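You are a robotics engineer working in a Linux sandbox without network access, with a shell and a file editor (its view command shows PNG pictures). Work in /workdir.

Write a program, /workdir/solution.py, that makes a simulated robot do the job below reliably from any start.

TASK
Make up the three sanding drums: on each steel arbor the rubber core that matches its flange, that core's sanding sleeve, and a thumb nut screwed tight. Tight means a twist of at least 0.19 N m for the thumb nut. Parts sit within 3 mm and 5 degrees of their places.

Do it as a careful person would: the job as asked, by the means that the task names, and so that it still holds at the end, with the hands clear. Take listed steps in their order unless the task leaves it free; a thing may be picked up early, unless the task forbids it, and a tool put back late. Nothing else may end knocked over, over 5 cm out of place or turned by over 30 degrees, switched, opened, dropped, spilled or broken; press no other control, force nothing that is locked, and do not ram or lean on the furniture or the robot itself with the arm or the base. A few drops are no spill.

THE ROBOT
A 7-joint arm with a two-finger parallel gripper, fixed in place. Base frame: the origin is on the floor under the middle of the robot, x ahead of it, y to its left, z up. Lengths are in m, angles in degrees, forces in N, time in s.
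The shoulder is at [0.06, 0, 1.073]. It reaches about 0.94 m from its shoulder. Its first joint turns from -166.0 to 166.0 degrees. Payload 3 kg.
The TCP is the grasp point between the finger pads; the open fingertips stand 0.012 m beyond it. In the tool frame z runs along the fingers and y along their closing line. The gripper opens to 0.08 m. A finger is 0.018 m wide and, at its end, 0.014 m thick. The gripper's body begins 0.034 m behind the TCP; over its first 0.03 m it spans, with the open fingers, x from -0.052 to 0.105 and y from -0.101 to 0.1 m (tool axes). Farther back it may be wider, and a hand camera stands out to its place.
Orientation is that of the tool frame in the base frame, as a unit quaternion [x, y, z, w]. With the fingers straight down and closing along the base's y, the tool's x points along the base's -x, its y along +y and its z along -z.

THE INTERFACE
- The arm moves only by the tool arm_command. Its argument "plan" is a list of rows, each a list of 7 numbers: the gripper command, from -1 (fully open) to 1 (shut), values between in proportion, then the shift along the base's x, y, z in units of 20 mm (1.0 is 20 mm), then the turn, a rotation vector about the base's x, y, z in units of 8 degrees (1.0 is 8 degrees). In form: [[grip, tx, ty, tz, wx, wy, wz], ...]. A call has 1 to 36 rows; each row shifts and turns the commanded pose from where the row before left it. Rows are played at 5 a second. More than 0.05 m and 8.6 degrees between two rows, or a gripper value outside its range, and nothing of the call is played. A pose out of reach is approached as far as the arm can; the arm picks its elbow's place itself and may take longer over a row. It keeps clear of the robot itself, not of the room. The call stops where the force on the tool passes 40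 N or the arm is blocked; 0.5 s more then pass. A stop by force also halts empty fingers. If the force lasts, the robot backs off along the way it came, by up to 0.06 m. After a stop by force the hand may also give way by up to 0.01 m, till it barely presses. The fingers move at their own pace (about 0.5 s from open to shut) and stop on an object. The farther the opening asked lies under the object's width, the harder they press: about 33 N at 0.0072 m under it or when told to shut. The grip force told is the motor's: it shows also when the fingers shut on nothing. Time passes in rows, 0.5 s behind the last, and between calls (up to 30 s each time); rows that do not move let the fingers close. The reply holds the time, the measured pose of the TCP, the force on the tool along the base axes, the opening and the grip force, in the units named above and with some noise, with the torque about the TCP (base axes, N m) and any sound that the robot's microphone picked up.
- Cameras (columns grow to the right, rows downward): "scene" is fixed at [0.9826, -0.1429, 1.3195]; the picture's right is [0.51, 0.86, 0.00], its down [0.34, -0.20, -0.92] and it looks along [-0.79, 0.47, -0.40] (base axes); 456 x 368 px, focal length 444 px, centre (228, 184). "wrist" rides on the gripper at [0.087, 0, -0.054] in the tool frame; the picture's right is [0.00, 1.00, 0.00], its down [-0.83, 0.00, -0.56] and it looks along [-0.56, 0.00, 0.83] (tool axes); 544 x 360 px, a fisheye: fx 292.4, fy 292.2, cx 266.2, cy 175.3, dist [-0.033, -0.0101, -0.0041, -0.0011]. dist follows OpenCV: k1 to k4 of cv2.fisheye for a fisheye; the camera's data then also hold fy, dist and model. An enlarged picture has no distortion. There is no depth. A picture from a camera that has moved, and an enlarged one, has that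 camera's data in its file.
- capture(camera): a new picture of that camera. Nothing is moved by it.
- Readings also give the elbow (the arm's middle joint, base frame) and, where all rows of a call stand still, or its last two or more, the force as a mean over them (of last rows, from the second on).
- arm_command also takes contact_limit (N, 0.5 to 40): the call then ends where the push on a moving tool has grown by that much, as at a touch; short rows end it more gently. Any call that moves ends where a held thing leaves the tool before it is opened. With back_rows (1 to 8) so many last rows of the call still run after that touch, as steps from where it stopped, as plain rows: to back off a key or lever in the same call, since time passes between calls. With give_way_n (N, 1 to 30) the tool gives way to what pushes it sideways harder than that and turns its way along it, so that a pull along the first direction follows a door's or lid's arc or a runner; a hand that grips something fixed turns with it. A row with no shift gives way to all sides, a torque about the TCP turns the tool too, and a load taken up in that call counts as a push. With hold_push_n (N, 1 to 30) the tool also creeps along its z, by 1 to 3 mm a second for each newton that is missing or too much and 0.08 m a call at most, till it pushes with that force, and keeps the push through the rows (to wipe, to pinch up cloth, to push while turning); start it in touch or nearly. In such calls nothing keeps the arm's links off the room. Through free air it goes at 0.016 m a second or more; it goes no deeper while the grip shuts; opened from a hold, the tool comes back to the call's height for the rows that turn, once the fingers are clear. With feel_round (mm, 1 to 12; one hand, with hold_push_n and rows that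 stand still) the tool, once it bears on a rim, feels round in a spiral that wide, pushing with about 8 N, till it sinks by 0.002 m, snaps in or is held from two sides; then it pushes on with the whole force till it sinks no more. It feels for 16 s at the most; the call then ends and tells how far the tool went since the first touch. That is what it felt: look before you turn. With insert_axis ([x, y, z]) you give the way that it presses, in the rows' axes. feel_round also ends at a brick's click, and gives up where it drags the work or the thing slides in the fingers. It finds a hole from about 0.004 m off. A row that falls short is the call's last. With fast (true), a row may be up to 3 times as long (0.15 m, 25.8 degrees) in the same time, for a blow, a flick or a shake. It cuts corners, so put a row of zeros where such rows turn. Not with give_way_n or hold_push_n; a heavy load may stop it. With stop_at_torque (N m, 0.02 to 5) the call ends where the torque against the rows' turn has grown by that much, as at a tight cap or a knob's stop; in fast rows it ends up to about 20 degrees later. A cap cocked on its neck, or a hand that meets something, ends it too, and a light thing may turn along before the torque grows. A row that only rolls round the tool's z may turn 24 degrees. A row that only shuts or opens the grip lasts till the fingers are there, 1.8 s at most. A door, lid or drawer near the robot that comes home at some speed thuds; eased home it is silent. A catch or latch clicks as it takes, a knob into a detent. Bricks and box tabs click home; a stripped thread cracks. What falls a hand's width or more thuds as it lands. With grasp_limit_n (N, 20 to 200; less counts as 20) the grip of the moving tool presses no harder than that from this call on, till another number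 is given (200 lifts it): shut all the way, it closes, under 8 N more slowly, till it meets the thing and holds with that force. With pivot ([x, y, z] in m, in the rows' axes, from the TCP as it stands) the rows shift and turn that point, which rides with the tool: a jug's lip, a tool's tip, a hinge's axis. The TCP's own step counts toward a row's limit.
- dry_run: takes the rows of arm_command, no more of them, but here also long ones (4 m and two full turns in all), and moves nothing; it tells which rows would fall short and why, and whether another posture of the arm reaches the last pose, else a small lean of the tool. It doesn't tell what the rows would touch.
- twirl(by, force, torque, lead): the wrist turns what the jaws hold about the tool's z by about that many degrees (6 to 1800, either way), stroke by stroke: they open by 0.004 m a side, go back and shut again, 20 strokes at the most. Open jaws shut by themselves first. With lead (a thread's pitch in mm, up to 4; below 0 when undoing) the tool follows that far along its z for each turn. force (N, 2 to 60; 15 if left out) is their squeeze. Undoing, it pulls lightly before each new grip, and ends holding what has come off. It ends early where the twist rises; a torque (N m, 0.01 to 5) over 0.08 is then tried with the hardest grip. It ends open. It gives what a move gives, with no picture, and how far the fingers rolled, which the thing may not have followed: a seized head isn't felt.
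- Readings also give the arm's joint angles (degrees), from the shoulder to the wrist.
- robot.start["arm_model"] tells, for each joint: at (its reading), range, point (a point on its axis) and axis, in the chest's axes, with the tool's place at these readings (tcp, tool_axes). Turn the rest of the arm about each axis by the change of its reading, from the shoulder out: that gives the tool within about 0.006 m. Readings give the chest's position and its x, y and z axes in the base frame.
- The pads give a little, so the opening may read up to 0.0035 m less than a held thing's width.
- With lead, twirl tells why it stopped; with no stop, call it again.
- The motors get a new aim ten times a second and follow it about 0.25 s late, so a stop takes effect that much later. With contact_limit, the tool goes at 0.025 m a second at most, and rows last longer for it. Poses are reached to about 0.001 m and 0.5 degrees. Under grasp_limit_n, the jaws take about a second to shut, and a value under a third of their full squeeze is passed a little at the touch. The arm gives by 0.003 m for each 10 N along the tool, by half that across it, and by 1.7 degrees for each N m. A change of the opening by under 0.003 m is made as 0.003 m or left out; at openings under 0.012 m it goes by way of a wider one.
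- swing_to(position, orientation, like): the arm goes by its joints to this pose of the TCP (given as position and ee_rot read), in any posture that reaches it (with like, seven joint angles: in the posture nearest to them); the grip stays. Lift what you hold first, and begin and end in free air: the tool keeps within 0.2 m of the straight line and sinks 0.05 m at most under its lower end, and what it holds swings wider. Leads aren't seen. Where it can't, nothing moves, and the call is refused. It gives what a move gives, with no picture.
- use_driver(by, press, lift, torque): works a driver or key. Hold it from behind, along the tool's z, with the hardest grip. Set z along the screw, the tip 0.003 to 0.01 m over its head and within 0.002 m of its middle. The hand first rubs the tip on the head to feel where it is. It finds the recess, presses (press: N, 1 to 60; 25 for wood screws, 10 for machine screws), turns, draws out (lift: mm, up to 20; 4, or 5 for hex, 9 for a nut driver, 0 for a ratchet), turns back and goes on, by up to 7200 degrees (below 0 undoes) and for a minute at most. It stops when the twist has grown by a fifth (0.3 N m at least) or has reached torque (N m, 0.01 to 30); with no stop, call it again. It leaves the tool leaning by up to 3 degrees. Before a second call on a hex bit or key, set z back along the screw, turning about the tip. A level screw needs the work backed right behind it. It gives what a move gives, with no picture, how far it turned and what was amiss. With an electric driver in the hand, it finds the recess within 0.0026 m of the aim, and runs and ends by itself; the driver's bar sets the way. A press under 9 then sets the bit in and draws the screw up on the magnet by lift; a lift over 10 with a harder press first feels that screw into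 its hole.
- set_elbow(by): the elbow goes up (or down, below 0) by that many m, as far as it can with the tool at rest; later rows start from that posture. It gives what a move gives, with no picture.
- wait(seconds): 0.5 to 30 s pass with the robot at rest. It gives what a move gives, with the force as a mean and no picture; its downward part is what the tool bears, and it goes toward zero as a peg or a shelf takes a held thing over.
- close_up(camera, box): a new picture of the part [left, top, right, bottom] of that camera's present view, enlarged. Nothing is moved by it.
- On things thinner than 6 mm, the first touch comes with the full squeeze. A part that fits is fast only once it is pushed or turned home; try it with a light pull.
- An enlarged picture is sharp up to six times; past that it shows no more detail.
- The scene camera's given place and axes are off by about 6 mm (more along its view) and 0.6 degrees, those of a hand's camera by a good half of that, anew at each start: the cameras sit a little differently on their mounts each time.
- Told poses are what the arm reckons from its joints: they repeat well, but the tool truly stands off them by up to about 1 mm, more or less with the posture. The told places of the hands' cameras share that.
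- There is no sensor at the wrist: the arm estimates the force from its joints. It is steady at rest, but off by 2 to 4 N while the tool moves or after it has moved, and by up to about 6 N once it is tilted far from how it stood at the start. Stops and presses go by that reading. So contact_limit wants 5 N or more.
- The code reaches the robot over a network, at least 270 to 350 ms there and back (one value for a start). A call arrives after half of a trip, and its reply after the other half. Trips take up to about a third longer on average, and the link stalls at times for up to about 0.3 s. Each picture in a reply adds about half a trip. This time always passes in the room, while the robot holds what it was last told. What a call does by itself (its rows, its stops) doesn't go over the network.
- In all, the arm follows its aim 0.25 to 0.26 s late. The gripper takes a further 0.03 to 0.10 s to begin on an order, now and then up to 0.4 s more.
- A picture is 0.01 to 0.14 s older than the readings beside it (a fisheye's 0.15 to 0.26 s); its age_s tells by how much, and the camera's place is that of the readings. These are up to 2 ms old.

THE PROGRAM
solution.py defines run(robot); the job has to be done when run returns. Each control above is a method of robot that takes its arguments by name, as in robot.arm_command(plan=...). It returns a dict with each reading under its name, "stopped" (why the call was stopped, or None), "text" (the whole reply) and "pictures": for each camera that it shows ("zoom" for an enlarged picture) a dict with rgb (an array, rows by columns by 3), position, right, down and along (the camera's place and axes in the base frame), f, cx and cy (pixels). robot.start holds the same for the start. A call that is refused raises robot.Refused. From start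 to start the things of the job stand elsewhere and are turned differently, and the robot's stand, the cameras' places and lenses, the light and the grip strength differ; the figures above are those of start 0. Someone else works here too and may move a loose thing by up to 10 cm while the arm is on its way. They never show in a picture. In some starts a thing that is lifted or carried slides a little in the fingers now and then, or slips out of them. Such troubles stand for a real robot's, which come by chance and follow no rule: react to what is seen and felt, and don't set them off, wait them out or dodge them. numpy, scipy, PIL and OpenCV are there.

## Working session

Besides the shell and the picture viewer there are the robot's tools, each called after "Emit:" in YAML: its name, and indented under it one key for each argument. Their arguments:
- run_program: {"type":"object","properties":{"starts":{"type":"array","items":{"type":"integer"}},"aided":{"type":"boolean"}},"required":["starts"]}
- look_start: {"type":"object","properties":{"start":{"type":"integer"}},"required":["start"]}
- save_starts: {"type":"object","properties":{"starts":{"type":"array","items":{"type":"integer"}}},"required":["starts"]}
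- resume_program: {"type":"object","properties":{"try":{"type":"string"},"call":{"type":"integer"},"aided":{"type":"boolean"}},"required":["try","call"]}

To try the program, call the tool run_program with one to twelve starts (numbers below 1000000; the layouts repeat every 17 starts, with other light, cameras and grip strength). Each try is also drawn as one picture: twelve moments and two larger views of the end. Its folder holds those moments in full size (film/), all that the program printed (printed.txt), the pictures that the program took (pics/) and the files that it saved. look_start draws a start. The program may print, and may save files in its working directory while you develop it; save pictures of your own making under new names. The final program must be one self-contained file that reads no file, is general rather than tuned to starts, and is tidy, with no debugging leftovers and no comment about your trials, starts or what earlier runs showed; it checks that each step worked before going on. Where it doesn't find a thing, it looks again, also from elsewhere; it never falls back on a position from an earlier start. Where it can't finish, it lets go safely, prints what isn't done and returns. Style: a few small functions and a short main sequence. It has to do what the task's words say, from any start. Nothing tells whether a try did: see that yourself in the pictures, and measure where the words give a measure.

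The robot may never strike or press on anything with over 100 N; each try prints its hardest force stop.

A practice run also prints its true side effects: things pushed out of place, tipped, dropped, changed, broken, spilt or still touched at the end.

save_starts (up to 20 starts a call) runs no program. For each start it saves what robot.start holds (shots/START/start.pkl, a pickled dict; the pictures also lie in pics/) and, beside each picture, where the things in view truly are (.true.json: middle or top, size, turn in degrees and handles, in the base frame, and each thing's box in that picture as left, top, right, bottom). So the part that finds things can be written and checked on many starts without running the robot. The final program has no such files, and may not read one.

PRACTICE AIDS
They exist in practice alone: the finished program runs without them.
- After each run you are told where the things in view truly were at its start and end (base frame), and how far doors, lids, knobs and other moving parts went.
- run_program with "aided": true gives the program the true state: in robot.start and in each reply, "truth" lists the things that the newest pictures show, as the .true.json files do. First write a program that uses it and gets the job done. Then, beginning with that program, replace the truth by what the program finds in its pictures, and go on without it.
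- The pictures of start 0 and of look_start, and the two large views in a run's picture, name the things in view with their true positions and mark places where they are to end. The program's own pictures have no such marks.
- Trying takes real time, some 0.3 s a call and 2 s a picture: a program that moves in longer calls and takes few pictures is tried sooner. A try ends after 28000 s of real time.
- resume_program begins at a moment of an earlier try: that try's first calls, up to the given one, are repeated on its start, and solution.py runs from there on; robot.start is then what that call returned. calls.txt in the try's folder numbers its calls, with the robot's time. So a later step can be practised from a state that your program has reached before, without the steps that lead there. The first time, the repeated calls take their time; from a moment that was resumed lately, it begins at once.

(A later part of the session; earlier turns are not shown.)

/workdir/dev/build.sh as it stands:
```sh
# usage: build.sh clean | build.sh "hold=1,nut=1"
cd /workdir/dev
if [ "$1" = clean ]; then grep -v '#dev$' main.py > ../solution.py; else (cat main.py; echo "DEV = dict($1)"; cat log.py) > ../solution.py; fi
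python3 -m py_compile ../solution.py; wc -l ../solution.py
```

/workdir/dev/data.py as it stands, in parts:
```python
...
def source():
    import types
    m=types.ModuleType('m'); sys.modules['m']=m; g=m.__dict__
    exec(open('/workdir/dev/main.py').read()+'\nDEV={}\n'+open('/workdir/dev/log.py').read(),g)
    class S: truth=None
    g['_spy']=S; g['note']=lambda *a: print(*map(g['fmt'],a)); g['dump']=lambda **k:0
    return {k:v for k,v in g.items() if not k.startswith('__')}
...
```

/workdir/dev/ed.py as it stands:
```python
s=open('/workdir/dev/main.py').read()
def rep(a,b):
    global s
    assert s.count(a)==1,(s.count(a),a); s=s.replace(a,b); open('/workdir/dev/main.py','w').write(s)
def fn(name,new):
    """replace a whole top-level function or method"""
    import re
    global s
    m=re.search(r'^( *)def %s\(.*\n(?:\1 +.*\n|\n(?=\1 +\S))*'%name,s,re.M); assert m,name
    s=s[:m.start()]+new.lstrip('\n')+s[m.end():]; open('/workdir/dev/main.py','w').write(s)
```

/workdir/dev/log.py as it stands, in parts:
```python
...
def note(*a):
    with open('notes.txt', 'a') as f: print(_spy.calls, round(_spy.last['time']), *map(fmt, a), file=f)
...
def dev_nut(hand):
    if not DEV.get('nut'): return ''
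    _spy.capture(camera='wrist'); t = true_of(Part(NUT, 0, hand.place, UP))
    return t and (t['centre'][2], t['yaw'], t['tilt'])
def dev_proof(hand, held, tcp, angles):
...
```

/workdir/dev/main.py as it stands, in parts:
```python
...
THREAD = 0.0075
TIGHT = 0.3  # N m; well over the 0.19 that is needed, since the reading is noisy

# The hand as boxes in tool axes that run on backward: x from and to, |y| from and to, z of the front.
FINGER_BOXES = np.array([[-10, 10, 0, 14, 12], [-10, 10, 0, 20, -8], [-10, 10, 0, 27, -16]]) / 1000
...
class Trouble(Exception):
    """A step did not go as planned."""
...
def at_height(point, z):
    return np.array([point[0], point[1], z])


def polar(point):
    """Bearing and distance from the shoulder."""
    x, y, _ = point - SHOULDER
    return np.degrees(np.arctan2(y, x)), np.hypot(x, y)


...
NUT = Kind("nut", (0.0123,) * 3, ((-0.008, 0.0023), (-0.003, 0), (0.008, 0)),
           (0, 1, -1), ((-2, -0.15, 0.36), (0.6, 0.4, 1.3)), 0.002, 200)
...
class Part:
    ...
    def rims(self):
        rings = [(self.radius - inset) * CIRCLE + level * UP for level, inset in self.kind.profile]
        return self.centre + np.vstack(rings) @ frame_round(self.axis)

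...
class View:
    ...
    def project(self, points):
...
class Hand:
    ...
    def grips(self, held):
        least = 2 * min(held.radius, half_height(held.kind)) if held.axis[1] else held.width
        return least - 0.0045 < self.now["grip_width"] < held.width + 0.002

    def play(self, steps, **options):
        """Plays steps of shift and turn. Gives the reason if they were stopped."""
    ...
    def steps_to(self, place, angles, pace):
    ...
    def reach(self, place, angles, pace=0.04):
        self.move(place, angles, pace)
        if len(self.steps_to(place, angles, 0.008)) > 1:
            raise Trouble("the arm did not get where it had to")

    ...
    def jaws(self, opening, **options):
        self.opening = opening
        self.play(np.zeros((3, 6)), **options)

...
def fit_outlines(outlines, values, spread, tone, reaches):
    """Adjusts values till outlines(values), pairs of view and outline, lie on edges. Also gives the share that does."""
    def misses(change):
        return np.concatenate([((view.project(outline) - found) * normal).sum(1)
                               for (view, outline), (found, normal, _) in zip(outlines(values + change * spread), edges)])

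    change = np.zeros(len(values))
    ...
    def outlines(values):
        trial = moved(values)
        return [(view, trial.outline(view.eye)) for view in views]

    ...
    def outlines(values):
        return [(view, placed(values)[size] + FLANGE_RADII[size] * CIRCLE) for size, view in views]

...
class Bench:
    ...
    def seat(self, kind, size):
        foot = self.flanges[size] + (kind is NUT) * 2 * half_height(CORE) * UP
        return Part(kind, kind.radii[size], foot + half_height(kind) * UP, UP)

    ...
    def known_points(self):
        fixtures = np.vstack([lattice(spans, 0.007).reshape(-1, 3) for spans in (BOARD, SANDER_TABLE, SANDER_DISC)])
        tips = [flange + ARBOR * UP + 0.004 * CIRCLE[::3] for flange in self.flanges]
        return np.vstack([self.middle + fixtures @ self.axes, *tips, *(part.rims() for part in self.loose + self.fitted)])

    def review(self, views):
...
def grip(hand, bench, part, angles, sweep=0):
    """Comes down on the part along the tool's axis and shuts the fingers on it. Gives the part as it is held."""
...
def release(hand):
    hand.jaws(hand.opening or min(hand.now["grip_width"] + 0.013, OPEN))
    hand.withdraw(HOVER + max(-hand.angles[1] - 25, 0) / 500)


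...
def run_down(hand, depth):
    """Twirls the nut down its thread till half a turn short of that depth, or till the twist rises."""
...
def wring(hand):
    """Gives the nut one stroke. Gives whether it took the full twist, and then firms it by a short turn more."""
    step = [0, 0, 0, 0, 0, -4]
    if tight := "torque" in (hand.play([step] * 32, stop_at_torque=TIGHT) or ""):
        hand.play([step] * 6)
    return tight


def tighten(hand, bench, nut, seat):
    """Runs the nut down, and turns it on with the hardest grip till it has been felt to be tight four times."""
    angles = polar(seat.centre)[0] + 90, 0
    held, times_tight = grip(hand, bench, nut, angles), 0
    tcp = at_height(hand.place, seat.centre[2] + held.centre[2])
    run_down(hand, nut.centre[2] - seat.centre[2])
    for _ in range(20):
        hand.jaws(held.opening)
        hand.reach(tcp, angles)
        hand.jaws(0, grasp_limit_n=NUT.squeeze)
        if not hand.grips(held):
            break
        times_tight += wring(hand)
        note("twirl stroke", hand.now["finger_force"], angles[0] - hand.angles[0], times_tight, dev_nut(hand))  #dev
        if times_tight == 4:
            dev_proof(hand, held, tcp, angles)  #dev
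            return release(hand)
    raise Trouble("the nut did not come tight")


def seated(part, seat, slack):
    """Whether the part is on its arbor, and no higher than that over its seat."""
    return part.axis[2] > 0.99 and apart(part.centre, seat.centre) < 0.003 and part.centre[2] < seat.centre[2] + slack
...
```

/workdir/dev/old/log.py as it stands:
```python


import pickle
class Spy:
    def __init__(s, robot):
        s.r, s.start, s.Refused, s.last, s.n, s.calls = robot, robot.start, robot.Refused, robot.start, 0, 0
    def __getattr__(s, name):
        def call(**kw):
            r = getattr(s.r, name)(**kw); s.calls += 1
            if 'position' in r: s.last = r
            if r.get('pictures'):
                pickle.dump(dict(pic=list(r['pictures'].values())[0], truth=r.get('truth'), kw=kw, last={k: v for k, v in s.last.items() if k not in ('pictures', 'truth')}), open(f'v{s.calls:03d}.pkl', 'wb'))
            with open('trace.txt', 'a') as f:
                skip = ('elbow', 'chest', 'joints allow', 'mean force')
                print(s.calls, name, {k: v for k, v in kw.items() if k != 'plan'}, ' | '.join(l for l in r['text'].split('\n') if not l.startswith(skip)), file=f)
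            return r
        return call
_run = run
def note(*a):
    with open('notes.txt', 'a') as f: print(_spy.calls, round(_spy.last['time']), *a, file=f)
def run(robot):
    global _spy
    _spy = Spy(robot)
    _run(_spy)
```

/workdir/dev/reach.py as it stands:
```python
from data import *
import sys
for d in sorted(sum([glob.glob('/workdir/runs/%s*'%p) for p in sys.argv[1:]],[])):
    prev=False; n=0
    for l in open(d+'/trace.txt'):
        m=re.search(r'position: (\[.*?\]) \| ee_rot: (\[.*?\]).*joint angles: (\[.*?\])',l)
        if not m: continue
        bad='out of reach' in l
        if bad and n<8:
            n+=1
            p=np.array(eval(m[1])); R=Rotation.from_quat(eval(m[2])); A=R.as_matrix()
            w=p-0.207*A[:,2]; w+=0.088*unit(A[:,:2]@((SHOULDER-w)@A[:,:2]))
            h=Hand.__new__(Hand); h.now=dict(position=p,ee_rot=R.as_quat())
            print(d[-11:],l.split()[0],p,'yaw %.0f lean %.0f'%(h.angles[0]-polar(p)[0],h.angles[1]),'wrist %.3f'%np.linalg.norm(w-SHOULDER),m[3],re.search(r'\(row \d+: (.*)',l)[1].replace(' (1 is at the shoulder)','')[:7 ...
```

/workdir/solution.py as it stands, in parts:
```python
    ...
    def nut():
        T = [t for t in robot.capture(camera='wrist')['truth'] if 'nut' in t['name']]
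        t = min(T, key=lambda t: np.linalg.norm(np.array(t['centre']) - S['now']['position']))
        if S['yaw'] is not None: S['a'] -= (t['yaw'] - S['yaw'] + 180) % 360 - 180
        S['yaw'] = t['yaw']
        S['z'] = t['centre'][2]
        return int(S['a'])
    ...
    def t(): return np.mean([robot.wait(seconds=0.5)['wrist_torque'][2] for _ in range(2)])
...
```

View /workdir/start0/pics/000_scene.png

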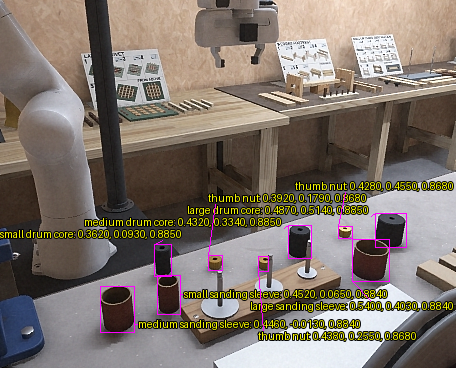

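```bash
cd /workdir/dev; cp main.py old/main_before_press.py; python3 - <<'E'
from ed import *
fn('wring', '''def wring(hand, press):
    """One stroke on the nut. Gives whether it took the full twist, and then firms it by a short turn more."""
    step = [0, 0, 0, 0, 0, -4]
    hand.play([[0, 0, -press, 0, 0, 0]])
    if tight := "torque" in (hand.play([step] * 32, stop_at_torque=TIGHT) or ""):
        hand.play([step] * 6)
    return tight
''')
fn('tighten', '''def tighten(hand, bench, nut, seat):
    """Runs the nut down, and turns it on with the hardest grip till it has been felt to be tight six times.

    It binds on the rubber before it is home, so the hand bears down on it for the last four.
    """
    angles = polar(seat.centre)[0] + 90, 0
    held, times_tight = grip(hand, bench, nut, angles), 0
    tcp = at_height(hand.place, seat.centre[2] + held.centre[2] + PRESS / 2)
    note("twirl from", dev_nut(hand))  #dev
    run_down(hand, nut.centre[2] - seat.centre[2])
    for _ in range(30):
        hand.jaws(held.opening)
        hand.reach(tcp, angles)
        hand.jaws(0, grasp_limit_n=NUT.squeeze)
        if not hand.grips(held):
            break
        times_tight += wring(hand, PRESS if times_tight >= 2 else 0)
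        note("twirl s", hand.now["finger_force"], angles[0] - hand.angles[0], times_tight, dev_nut(hand))  #dev
        if times_tight == 6:
            return release(hand)
    raise Trouble("the nut did not come tight")
''')
rep('''TIGHT = 0.3  # N m; well over the 0.19 that is needed, since the reading is noisy
''','''TIGHT = 0.3  # N m; well over the 0.19 that is needed, since the reading is noisy
PRESS = 0.0045  # the arm gives this far under a push of about 9 N
''')
E
python3 - <<'E'
import re
s=open('/workdir/dev/log.py').read()
s=s.replace("return t and (t['centre'][2], t['yaw'], t['tilt'])","return t and '%d/%d' % (round(t['centre'][2] * 1000) - 940, t['yaw'])")
open('/workdir/dev/log.py','w').write(s)
E
cd ..; sh dev/build.sh "nut=1"; grep -n "def wring" -A32 solution.py
```

```text
1027 ../solution.py
837:def wring(hand, press):
838-    """One stroke on the nut. Gives whether it took the full twist, and then firms it by a short turn more."""
839-    step = [0, 0, 0, 0, 0, -4]
840-    hand.play([[0, 0, -press, 0, 0, 0]])
841-    if tight := "torque" in (hand.play([step] * 32, stop_at_torque=TIGHT) or ""):
842-        hand.play([step] * 6)
843-    return tight
844-
845-
846-def tighten(hand, bench, nut, seat):
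847-    """Runs the nut down, and turns it on with the hardest grip till it has been felt to be tight six times.
848-
849-    It binds on the rubber before it is home, so the hand bears down on it for the last four.
850-    """
851-    angles = polar(seat.centre)[0] + 90, 0
852-    held, times_tight = grip(hand, bench, nut, angles), 0
853-    tcp = at_height(hand.place, seat.centre[2] + held.centre[2] + PRESS / 2)
854-    note("twirl from", dev_nut(hand))  #dev
855-    run_down(hand, nut.centre[2] - seat.centre[2])
856-    for _ in range(30):
857-        hand.jaws(held.opening)
858-        hand.reach(tcp, angles)
859-        hand.jaws(0, grasp_limit_n=NUT.squeeze)
860-        if not hand.grips(held):
861-            break
862-        times_tight += wring(hand, PRESS if times_tight >= 2 else 0)
863-        note("twirl s", hand.now["finger_force"], angles[0] - hand.angles[0], times_tight, dev_nut(hand))  #dev
864-        if times_tight == 6:
865-            return release(hand)
866-    raise Trouble("the nut did not come tight")
867-
868-
869-def seated(part, seat, slack):
```

Emit:
run_program:
  starts: [9,16,13,19,24,45]
  aided: true

```text
start 9: the program ran to its end; ended at 1601 s after 636 calls; force stops 0; side effects: none; picture: runs/043_start9/film.png
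truly, at the start (base frame, m): small drum core middle [0.32, 0.302, 0.885], turned -161.0 degrees; small sanding sleeve middle [0.393, 0.284, 0.884], turned 145.0 degrees; medium drum core middle [0.45, 0.55, 0.885], turned -1.0 degrees; medium sanding sleeve middle [0.467, 0.053, 0.884], turned 75.0 degrees; large drum core middle [0.355, 0.379, 0.885], turned 71.0 degrees; large sanding sleeve middle [0.336, 0.125, 0.884], turned 112.0 degrees; thumb nut middle [0.513, 0.417, 0.868], turned 96.0 degrees; thumb nut middle [0.384, 0.207, 0.868], turned -154.0 degrees; thumb nut middle [0.405, 0.101, 0.868], turned -107.0 degrees; pine offcut middle [0.57, 0.4, 0.87], turned -80.0 degrees; pencil middle [0.555, 0.23, 0.864], turned -85.0 degrees; dowel pin middle [0.658, 0.427, 0.894], turned -90.0 degrees; rough spacer block middle [0.605, 0.535, 0.87], turned 2.0 degrees; dowel pin middle [0.67, 0.406, 0.894], turned -90.0 degrees; dowel pin middle [0.682, 0.427, 0.894], turned -90.0 degrees; dowel tin middle [0.67, 0.42, 0.88], turned -90.0 degrees
truly, at the end (base frame, m): small drum core middle [0.464, 0.335, 0.909], turned -173.0 degrees; small sanding sleeve middle [0.464, 0.335, 0.908], turned -134.0 degrees; medium drum core middle [0.464, 0.258, 0.909], turned -20.0 degrees; medium sanding sleeve middle [0.465, 0.259, 0.908], turned 96.0 degrees; large drum core middle [0.464, 0.17, 0.909], turned 34.0 degrees; large sanding sleeve middle [0.464, 0.17, 0.908], turned 113.0 degrees; thumb nut middle [0.464, 0.17, 0.942], turned 6.0 degrees; thumb nut middle [0.464, 0.335, 0.941], turned 115.0 degrees; thumb nut middle [0.464, 0.258, 0.941], turned 165.0 degrees; pencil middle [0.555, 0.23, 0.864], turned -85.0 degrees; pine offcut middle [0.57, 0.4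, 0.87], turned -80.0 degrees; sanding disc middle [0.776, 0.19, 0.99], turned to 0.0 degrees (shut 0.0, open 360.0); dowel pin middle [0.67, 0.406, 0.894], turned -90.0 degrees; dowel pin middle [0.658, 0.427, 0.894], turned -90.0 degrees; dowel pin middle [0.682, 0.427, 0.894], turned -90.0 degrees; dowel tin middle [0.67, 0.42, 0.88], turned -90.0 degrees
truly, parts that move: sanding disc turns from 0 (shut) to 360 (open) degrees: 0 at the start, 0 to 0 on the way, 0 at the end; vice jaw slides from 0 (shut) to 80 (open) mm: 0 at the start, 0 to 0 on the way, 0 at the end; sander switch turns from -10 (shut) to 10 (open) degrees: -10 at the start, -10 to -10 on the way, -10 at the end; vice screw bar turns from 0 (shut) to 200 (open) degrees: 0 at the start, 0 to 0 on the way, 0 at the end
Trouble with a nut: stopped in row 3: the held thing left the tool; the commanded pose is now the measured one
Trouble with a nut: stopped in row 5: the held thing left the tool; the commanded pose is now the measured one
The small drum is done.
The medium drum is done.
The large drum is done.

start 16: the program ran to its end; ended at 1306 s after 496 calls; force stops 0; side effects: none; picture: runs/043_start16/film.png
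truly, at the start (base frame, m): small drum core middle [0.478, 0.356, 0.885], turned -173.0 degrees; small sanding sleeve middle [0.631, -0.002, 0.884], turned 90.0 degrees; medium drum core middle [0.641, 0.425, 0.885], turned -74.0 degrees; medium sanding sleeve middle [0.486, -0.005, 0.884], turned 37.0 degrees; large drum core middle [0.535, 0.427, 0.885], turned -129.0 degrees; large sanding sleeve middle [0.482, 0.138, 0.884], turned -179.0 degrees; thumb nut middle [0.56, 0.25, 0.868], turned 90.0 degrees; thumb nut middle [0.436, 0.216, 0.868], turned -144.0 degrees; thumb nut middle [0.552, 0.093, 0.868], turned -166.0 degrees
truly, at the end (base frame, m): small drum core middle [0.614, 0.284, 0.909], turned 179.0 degrees; small sanding sleeve middle [0.614, 0.284, 0.908], turned 111.0 degrees; medium drum core middle [0.614, 0.208, 0.909], turned -21.0 degrees; medium sanding sleeve middle [0.614, 0.208, 0.908], turned -164.0 degrees; large drum core middle [0.614, 0.12, 0.909], turned -157.0 degrees; large sanding sleeve middle [0.614, 0.12, 0.908], turned -161.0 degrees; thumb nut middle [0.614, 0.208, 0.941], turned 175.0 degrees; thumb nut middle [0.614, 0.12, 0.942], turned -2.0 degrees; thumb nut middle [0.614, 0.285, 0.942], turned -68.0 degrees; pencil middle [0.705, 0.18, 0.864], turned -85.0 degrees; pine offcut middle [0.72, 0.35, 0.87], turned -80.0 degrees
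truly, parts that move: sanding disc turns from 0 (shut) to 360 (open) degrees: 0 at the start, 0 to 0 on the way, 0 at the end; vice jaw slides from 0 (shut) to 80 (open) mm: 0 at the start, 0 to 0 on the way, 0 at the end; sander switch turns from -10 (shut) to 10 (open) degrees: -10 at the start, -10 to -10 on the way, -10 at the end; vice screw bar turns from 0 (shut) to 200 (open) degrees: 0 at the start, 0 to 0 on the way, 0 at the end
The small drum is done.
The medium drum is done.
The large drum is done.

start 13: the program ran to its end; ended at 1364 s after 507 calls; force stops 0; side effects: none; picture: runs/043_start13/film.png
truly, at the start (base frame, m): small drum core middle [0.547, 0.347, 0.885], turned 35.0 degrees; small sanding sleeve middle [0.67, 0.059, 0.884], turned 45.0 degrees; medium drum core middle [0.621, 0.441, 0.885], turned -54.0 degrees; medium sanding sleeve middle [0.812, 0.147, 0.884], turned -64.0 degrees; large drum core middle [0.688, 0.519, 0.885], turned 180.0 degrees; large sanding sleeve middle [0.508, 0.199, 0.884], turned 135.0 degrees; thumb nut middle [0.597, 0.378, 0.868], turned 8.0 degrees; thumb nut middle [0.544, 0.296, 0.868], turned -66.0 degrees; thumb nut middle [0.607, 0.219, 0.868], turned 165.0 degrees; vice jaw middle [0.484, -0.15, 0.93], slid to 0.0 (shut 0.0, open 0.08); vice screw bar middle [0.409, -0.15, 0.906], turned to 0.0 degrees (shut 0.0, open 200.0); open wax tin middle [0.8, 0.0, 0.871], turned -90.0 degrees
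truly, at the end (base frame, m): small sanding sleeve middle [0.665, 0.335, 0.908], turned 70.0 degrees; medium drum core middle [0.665, 0.258, 0.909], turned -64.0 degrees; medium sanding sleeve middle [0.665, 0.258, 0.908], turned -33.0 degrees; large drum core middle [0.665, 0.17, 0.909], turned -178.0 degrees; large sanding sleeve middle [0.665, 0.17, 0.908], turned 129.0 degrees; thumb nut middle [0.664, 0.335, 0.941], turned -89.0 degrees; thumb nut middle [0.664, 0.17, 0.942], turned 161.0 degrees; thumb nut middle [0.664, 0.258, 0.941], turned -111.0 degrees; pencil middle [0.755, 0.23, 0.864], turned -85.0 degrees; vice jaw middle [0.484, -0.15, 0.93], slid to 0.0 (shut 0.0, open 0.08); vice screw bar middle [0.409, -0.15, 0.906], turned to 0.0 degrees (shut 0.0, open 200.0)
truly, parts that move: vice jaw slides from 0 (shut) to 80 (open) mm: 0 at the start, 0 to 0 on the way, 0 at the end; vice screw bar turns from 0 (shut) to 200 (open) degrees: 0 at the start, 0 to 0 on the way, 0 at the end; sanding disc turns from 0 (shut) to 360 (open) degrees: 0 at the start, 0 to 0 on the way, 0 at the end; sander switch turns from -10 (shut) to 10 (open) degrees: -10 at the start, -10 to -10 on the way, -10 at the end
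The small drum is done.
The medium drum is done.
The large drum is done.

start 19: the program ran to its end; ended at 1220 s after 453 calls; force stops 0; side effects: none; picture: runs/043_start19/film.png
truly, at the start (base frame, m): small drum core middle [0.568, 0.156, 0.885], turned 180.0 degrees; small sanding sleeve middle [0.545, 0.306, 0.884], turned -29.0 degrees; medium drum core middle [0.692, 0.563, 0.885], turned -32.0 degrees; medium sanding sleeve middle [0.637, 0.141, 0.884], turned 117.0 degrees; large drum core middle [0.598, 0.24, 0.885], turned 178.0 degrees; large sanding sleeve middle [0.548, 0.509, 0.884], turned -15.0 degrees; thumb nut middle [0.618, 0.3, 0.868], turned -105.0 degrees; thumb nut middle [0.508, 0.226, 0.868], turned -177.0 degrees; thumb nut middle [0.5, 0.109, 0.868], turned 13.0 degrees; vice jaw middle [0.484, -0.1, 0.93], slid to 0.0 (shut 0.0, open 0.08); vice screw bar middle [0.409, -0.1, 0.906], turned to 0.0 degrees (shut 0.0, open 200.0)
truly, at the end (base frame, m): small sanding sleeve middle [0.664, 0.386, 0.908], turned 34.0 degrees; medium drum core middle [0.664, 0.308, 0.909], turned -18.0 degrees; medium sanding sleeve middle [0.664, 0.308, 0.908], turned 132.0 degrees; large drum core middle [0.664, 0.22, 0.909], turned -143.0 degrees; large sanding sleeve middle [0.664, 0.22, 0.908], turned -37.0 degrees; thumb nut middle [0.664, 0.22, 0.941], turned 152.0 degrees; thumb nut middle [0.664, 0.385, 0.942], turned 72.0 degrees; thumb nut middle [0.664, 0.308, 0.942], turned -138.0 degrees; vice jaw middle [0.484, -0.1, 0.93], slid to 0.0 (shut 0.0, open 0.08); pencil middle [0.755, 0.28, 0.864], turned -85.0 degrees; vice screw bar middle [0.409, -0.1, 0.906], turned to 0.0 degrees (shut 0.0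, open 200.0)
truly, parts that move: vice jaw slides from 0 (shut) to 80 (open) mm: 0 at the start, 0 to 0 on the way, 0 at the end; vice screw bar turns from 0 (shut) to 200 (open) degrees: 0 at the start, 0 to 0 on the way, 0 at the end; sander switch turns from -10 (shut) to 10 (open) degrees: -10 at the start, -10 to -10 on the way, -10 at the end; sanding disc turns from 0 (shut) to 360 (open) degrees: 0 at the start, 0 to 0 on the way, 0 at the end
The small drum is done.
The medium drum is done.
The large drum is done.

start 24: the program ran to its end; ended at 1348 s after 534 calls; force stops 0; side effects: none; picture: runs/043_start24/film.png
truly, at the start (base frame, m): small drum core middle [0.33, -0.713, 0.885], turned -154.0 degrees; small sanding sleeve middle [0.239, -0.469, 0.884], turned -52.0 degrees; medium drum core middle [0.18, -0.484, 0.885], turned -86.0 degrees; medium sanding sleeve middle [-0.062, -0.499, 0.884], turned 104.0 degrees; large drum core middle [0.363, -0.528, 0.885], turned -68.0 degrees; large sanding sleeve middle [0.084, -0.469, 0.884], turned -155.0 degrees; thumb nut middle [0.205, -0.537, 0.868], turned 6.0 degrees; thumb nut middle [0.138, -0.546, 0.868], turned 70.0 degrees; thumb nut middle [0.015, -0.768, 0.868], turned 15.0 degrees; vice jaw middle [-0.3, -0.433, 0.93], slid to 0.0 (shut 0.0, open 0.08); vice screw bar middle [-0.3, -0.359, 0.906], turned to 0.0 degrees (shut 0.0, open 200.0); open wax tin middle [-0.15, -0.75, 0.871], turned 180.0 degrees
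truly, at the end (base frame, m): small drum core middle [0.185, -0.614, 0.909], turned -129.0 degrees; small sanding sleeve middle [0.185, -0.614, 0.908], turned -59.0 degrees; medium drum core middle [0.107, -0.614, 0.909], turned -94.0 degrees; medium sanding sleeve middle [0.107, -0.614, 0.908], turned 110.0 degrees; large drum core middle [0.02, -0.614, 0.909], turned -47.0 degrees; large sanding sleeve middle [0.02, -0.614, 0.908], turned -144.0 degrees; thumb nut middle [0.02, -0.614, 0.942], turned -67.0 degrees; thumb nut middle [0.185, -0.614, 0.941], turned 132.0 degrees; thumb nut middle [0.108, -0.614, 0.941], turned -139.0 degrees; pencil middle [0.08, -0.705, 0.864], turned -175.0 degrees; pine offcut middle [0.25, -0.72, 0.87], turned -170.0 degrees
truly, parts that move: vice jaw slides from 0 (shut) to 80 (open) mm: 0 at the start, 0 to 0 on the way, 0 at the end; vice screw bar turns from 0 (shut) to 200 (open) degrees: 0 at the start, 0 to 0 on the way, 0 at the end; sander switch turns from -10 (shut) to 10 (open) degrees: -10 at the start, -10 to -10 on the way, -10 at the end; sanding disc turns from 0 (shut) to 360 (open) degrees: 0 at the start, 0 to 0 on the way, 0 at the end
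Trouble with a core: stopped in row 6: the held thing left the tool; the commanded pose is now the measured one
The small drum is done.
The medium drum is done.
The large drum is done.

start 45: the program ran to its end; ended at 1217 s after 465 calls; force stops 0; side effects: none; picture: runs/043_start45/film.png
truly, at the start (base frame, m): small drum core middle [0.627, -0.049, 0.885], turned 57.0 degrees; small sanding sleeve middle [0.553, 0.014, 0.884], turned 13.0 degrees; medium drum core middle [0.576, 0.405, 0.885], turned 168.0 degrees; medium sanding sleeve middle [0.471, 0.056, 0.884], turned 170.0 degrees; large drum core middle [0.637, 0.279, 0.885], turned 124.0 degrees; large sanding sleeve middle [0.489, 0.195, 0.884], turned -178.0 degrees; thumb nut middle [0.533, 0.336, 0.868], turned 26.0 degrees; thumb nut middle [0.744, 0.327, 0.868], turned -157.0 degrees; thumb nut middle [0.538, 0.094, 0.868], turned -65.0 degrees
truly, at the end (base frame, m): small drum core middle [0.614, 0.185, 0.909], turned 64.0 degrees; small sanding sleeve middle [0.613, 0.185, 0.908], turned 78.0 degrees; medium drum core middle [0.614, 0.108, 0.909], turned 143.0 degrees; medium sanding sleeve middle [0.614, 0.108, 0.908], turned -175.0 degrees; large drum core middle [0.614, 0.02, 0.909], turned -141.0 degrees; large sanding sleeve middle [0.614, 0.02, 0.908], turned -144.0 degrees; thumb nut middle [0.614, 0.02, 0.942], turned 117.0 degrees; thumb nut middle [0.614, 0.185, 0.941], turned 19.0 degrees; thumb nut middle [0.614, 0.108, 0.941], turned 175.0 degrees; pencil middle [0.705, 0.08, 0.864], turned -85.0 degrees; pine offcut middle [0.72, 0.25, 0.87], turned -80.0 degrees; dowel pin middle [0.82, 0.256, 0.894], turned -90.0 degrees; dowel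 pin middle [0.808, 0.277, 0.894], turned -90.0 degrees; sanding disc middle [0.926, 0.04, 0.99], turned to 0.0 degrees (shut 0.0, open 360.0)
truly, parts that move: sanding disc turns from 0 (shut) to 360 (open) degrees: 0 at the start, 0 to 0 on the way, 0 at the end; vice jaw slides from 0 (shut) to 80 (open) mm: 0 at the start, 0 to 0 on the way, 0 at the end; vice screw bar turns from 0 (shut) to 200 (open) degrees: 0 at the start, 0 to 0 on the way, 0 at the end; sander switch turns from -10 (shut) to 10 (open) degrees: -10 at the start, -10 to -10 on the way, -10 at the end
The small drum is done.
The medium drum is done.
The large drum is done.
```

```bash
cd /workdir; cat > dev/turns.py <<'E'
import sys,re,glob
for d in sorted(glob.glob(f'/workdir/runs/{sys.argv[1]}_*')):
    print('\n==',d[-10:],end='')
    for l in open(d+'/notes.txt'):
        w=l.split()
        if len(w)<3 or w[2]!='twirl': continue
        z,y=map(int,w[-1].split('/'))
        if w[3]=='from': tot,last,n=0,y,0; print('\n',w[0],'z',z,end=': '); continue
        if w[3]=='s':
            tot+=(last-y+90)%360-90; print('%d%s(r%d)'%(tot,'*'*(int(w[6])>n),float(w[5])),end=' '); n=int(w[6]); F=w[4]
            if n==6: print('F',F,'call',w[0],end='')
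        else:
            r=float(w[4]); tot+=r+(last-y-r+180)%360-180; print('T%d'%tot,end=' ')
        last=y
E
python3 dev/turns.py 043
```

```text
== 43_start13
 224 z 9: T1104 T1985 2113(r128) 2168*(r86) 2230(r128) 2230*(r33) 2327(r128) 2327*(r39) 2327*(r39) 2327*(r71) 2327*(r41) F 25.4 call 288
 318 z 9: T1110 T1971 2098(r128) 2173*(r100) 2202*(r79) 2328(r127) 2328(r128) 2328*(r55) 2328(r127) 2328(r128) 2328*(r55) 2328(r129) 2328*(r54) 2328*(r55) F 24.7 call 400
 430 z 9: T1093 T1984 2111(r128) 2177*(r132) 2194*(r45) 2276*(r105) 2333(r128) 2333(r128) 2333(r128) 2333*(r49) 2333*(r78) 2333*(r73) F 24.5 call 500
== 43_start16
 225 z 9: T1098 T1978 2106(r128) 2180*(r98) 2189(r128) 2196(r128) 2198*(r35) 2247*(r69) 2328*(r106) 2328*(r46) 2328*(r44) F 22.4 call 289
 319 z 9: T1123 T1987 2116(r128) 2176*(r94) 2180*(r36) 2298(r128) 2329*(r63) 2329*(r132) 2329*(r36) 2329*(r34) F 21.8 call 377
 407 z 9: T1089 T1971 2099(r128) 2173*(r106) 2199(r128) 2227(r128) 2227*(r45) 2328(r127) 2328*(r54) 2328(r127) 2328*(r27) 2328(r127) 2328*(r53) 2328*(r53) F 22 call 489
== 43_start19
 224 z 9: T1098 T1966 2094(r128) 2181*(r112) 2230*(r80) 2331*(r128) 2331*(r31) 2331*(r30) 2331*(r30) F 36.5 call 276
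 306 z 9: T1087 T1968 2096(r128) 2181*(r110) 2207*(r46) 2327*(r150) 2327*(r26) 2327*(r25) 2327*(r26) F 36.1 call 358
 388 z 9: T1098 T1968 2096(r128) 2181*(r112) 2193*(r39) 2320(r128) 2329*(r35) 2330*(r29) 2330*(r26) 2330*(r27) F 35.9 call 446
== 43_start24
 293 z 9: T1122 T1987 2115(r128) 2176*(r89) 2177*(r35) 2297(r128) 2332*(r71) 2332*(r39) 2332*(r40) 2332*(r40) F 34.4 call 351
 381 z 9: T1120 T1984 2112(r128) 2196*(r113) 2196*(r54) 2326(r128) 2329*(r32) 2329*(r32) 2329*(r33) 2329*(r35) F 35.1 call 439
 469 z 9: T1120 T1981 2108(r128) 2177*(r96) 2177*(r27) 2305(r128) 2327*(r46) 2328*(r43) 2328*(r43) 2328*(r42) F 34.8 call 527
== 43_start45
 224 z 9: T1095 T1985 2113(r128) 2179*(r95) 2189*(r44) 2320(r128) 2329*(r37) 2329*(r39) 2329*(r39) 2329*(r41) F 36.2 call 282
 312 z 9: T1089 T1978 2106(r128) 2181*(r115) 2192*(r27) 2320(r128) 2328*(r32) 2328*(r27) 2328*(r27) 2328*(r26) F 36.5 call 370
 400 z 9: T1092 T1982 2109(r128) 2183*(r95) 2186*(r50) 2317(r128) 2331*(r48) 2331*(r47) 2331*(r46) 2331*(r47) F 35.9 call 458
== 043_start9
 224 z 9: T1088 T1971 2099(r128) 2176*(r138) 2184(r127) 2189*(r34) 2308(r128) 2329*(r61) 2329*(r145) 2329*(r55) 2329*(r54) F 21.3 call 288
 318 z 9: T1089 T1974 2099(r128) 2175(r128) 2178(r127) 2179*(r55) 2185*(r66) 2306(r128) 2311*(r34) 2331*(r58) 2331*(r32) 2330*(r29) F 20.8 call 388
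 553 z 9: T1089 T1975 2102(r128) 2174(r128) 2177(r128) 2178*(r85) 2179*(r119) 2305(r128) 2330(r128) 2330*(r35) 2330*(r89) 2330*(r55) 2330*(r29) F 21 call 629
```

```bash
cd /workdir; cat dev/build.sh; sh dev/build.sh clean; awk 'length>120{print FILENAME": "FNR": "length}' solution.py; grep -n "dev\b\|dev_\|note(\|dump(" solution.py; python3 -m pyflakes solution.py 2>&1 | head; python3 - <<'E'
import ast,re
s=open('/workdir/solution.py').read()
t=ast.parse(s)
names=[n.name for n in ast.walk(t) if isinstance(n,(ast.FunctionDef,ast.ClassDef))]+[x.id for n in t.body if isinstance(n,ast.Assign) for x in ast.walk(n.targets[0]) if isinstance(x,ast.Name)]+[a.asname or a.name for n in t.body if isinstance(n,(ast.Import,ast.ImportFrom)) for a in n.names]
print([n for n in names if len(re.findall(r'\b'+n+r'\b',s))<2])
E
python3 dev/reach.py 027 | cut -c1-260; grep -h "TROUBLE" runs/043_*/notes.txt
```

```text
# usage: build.sh clean | build.sh "hold=1,nut=1"
cd /workdir/dev
if [ "$1" = clean ]; then grep -v '#dev$' main.py > ../solution.py; else (cat main.py; echo "DEV = dict($1)"; cat log.py) > ../solution.py; fi
python3 -m py_compile ../solution.py; wc -l ../solution.py
926 ../solution.py
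solution.py: 341: 122
solution.py: 608: 122
python3.13: No module named pyflakes
[]
140 219 TROUBLE the held thing left the tool
403 1031 TROUBLE the held thing left the tool
470 1146 TROUBLE the held thing left the toolTraceback (most recent call last):
  File "/workdir/dev/reach.py", line 14, in <module>
    print(d[-11:],l.split()[0],p,'yaw %.0f lean %.0f'%(h.angles[0]-polar(p)[0],h.angles[1]),'wrist %.3f'%np.linalg.norm(w-SHOULDER),m[3],re.search(r'\(row \d+: (.*)',l)[1].replace(' (1 is at the shoulder)','')[:70])
                                                       ^^^^^^^^
  File "<string>", line 227, in angles
KeyError: 'joint angles'
```

```bash
cd /workdir; n=$(grep "did not get" runs/027_start13/notes.txt | cut -d' ' -f1); grep -B7 -A6 "did not get" runs/027_start13/notes.txt | cut -c1-200; grep -E "^($((n-1))|$n) " runs/027_start13/trace.txt | cut -c1-600; cd dev; python3 - <<'E'
from ed import *
rep('''    def misses(change):
        return np.concatenate([((view.project(outline) - found) * normal).sum(1)
                               for (view, outline), (found, normal, _) in zip(outlines(values + change * spread), edges)])
''','''    def misses(change):
        drawn = [view.project(outline) for view, outline in outlines(values + change * spread)]
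        return np.concatenate([((pixels - found) * normal).sum(1) for pixels, (found, normal, _) in zip(drawn, edges)])
''')
rep('''        return np.vstack([self.middle + fixtures @ self.axes, *tips, *(part.rims() for part in self.loose + self.fitted)])
''','''        rims = [part.rims() for part in self.loose + self.fitted]
        return np.vstack([self.middle + fixtures @ self.axes, *tips, *rims])
''')
E
```

```text
258 413 spots 0.863 [685.0 515.2 884.0] 0.586 [765.8 797.2 892.0] 0.403 [964.2 272.4 868.0] 0.399 [946.2 239.4 868.0] 0.558 [964.3 35.4 948.0]
267 428    posture 0.882 <core50 [684.8 513.0 885.0] tilt 180 err [0.8 -1.0 -0.0] truetilt 0>
269 435 plan -0.429 9 -10 0 <core50 [684.8 513.0 885.0] tilt 0 err [0.8 -1.0 -0.0] truetilt 0> askew 0
272 439 close 0.926 <core50 [684.4 512.6 885.0] tilt 0 err [0.4 -1.4 -0.0] truetilt 0> [-0.5 -0.3 0.0]
275 448 grip 0.0479 19.5 [-0.1 -0.0 0.8]
278 456 lower 39 -9.9 [-0.3 -0.0 57.0] the force on the tool changed by as much as was asked
279 481 feel [-1.6 0.3 -0.0] None ['chest position: [0.0, -0.0003, 1.073]', 'chest axes: [[1.0, 0.0, -0.0002], [0.0, 1.0, 0.0003], [0.0002, -0.0
281 486 TROUBLE the arm did not get where it had to
330 550 still 0.995 0.993 0.996 0.917 0.946 0.897
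330 550 spots 0.815 [664.2 170.2 908.0] 0.569 [964.3 35.4 956.0] 0.314 [508.2 200.1 884.0] 0.566 [964.4 -144.6 900.0] 0.408 [964.2 272.4 868.0]
339 571    posture 0.848 <core50 [664.3 168.9 909.1] tilt 180 err [0.3 -1.1 0.1] truetilt 0>
341 580 plan -0.0811 45 0 0 <sleeve32 [670.2 57.9 884.5] tilt 0 err [0.2 -1.1 0.5] truetilt 0> askew 0
344 584 close 0.943 <sleeve32 [670.0 58.5 884.5] tilt 0 err [-0.0 -0.5 0.5] truetilt 0> [-0.2 0.6 0.0]
347 593 grip 0.0307 18.9 [0.5 0.1 -0.1]
280 arm_command {} time: 484.0 | position: [0.662, 0.1681, 0.9247] | ee_rot: [-0.443, 0.892, 0.04, 0.08] | contact_force: [0.0, -0.9, -0.6] | wrist_torque: [0.33, 0.08, 0.09] | grip_width: 0.0611 | finger_force: 0.1 | joint angles: [6.3, 20.4, 8.6, 116.6, 5.8, 35.3, -43.1]
281 arm_command {} time: 485.8 | position: [0.6471, 0.1616, 1.0047] | ee_rot: [-0.445, 0.891, 0.04, 0.075] | contact_force: [0.6, 0.8, -0.1] | wrist_torque: [0.01, 0.22, -0.12] | grip_width: 0.0611 | finger_force: 0.0 | joint angles: [5.4, 11.0, 9.1, 116.8, 6.7, 45.0, -43.3]
```

```bash
cd /workdir/dev; python3 - <<'E'
from ed import *
rep("self.steps_to(place, angles, 0.008)","self.steps_to(place, angles, 0.012)")
E
cd ..; sh dev/build.sh clean; awk 'length>120{print FILENAME": "FNR": "length}' solution.py
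```

```text
927 ../solution.py
```

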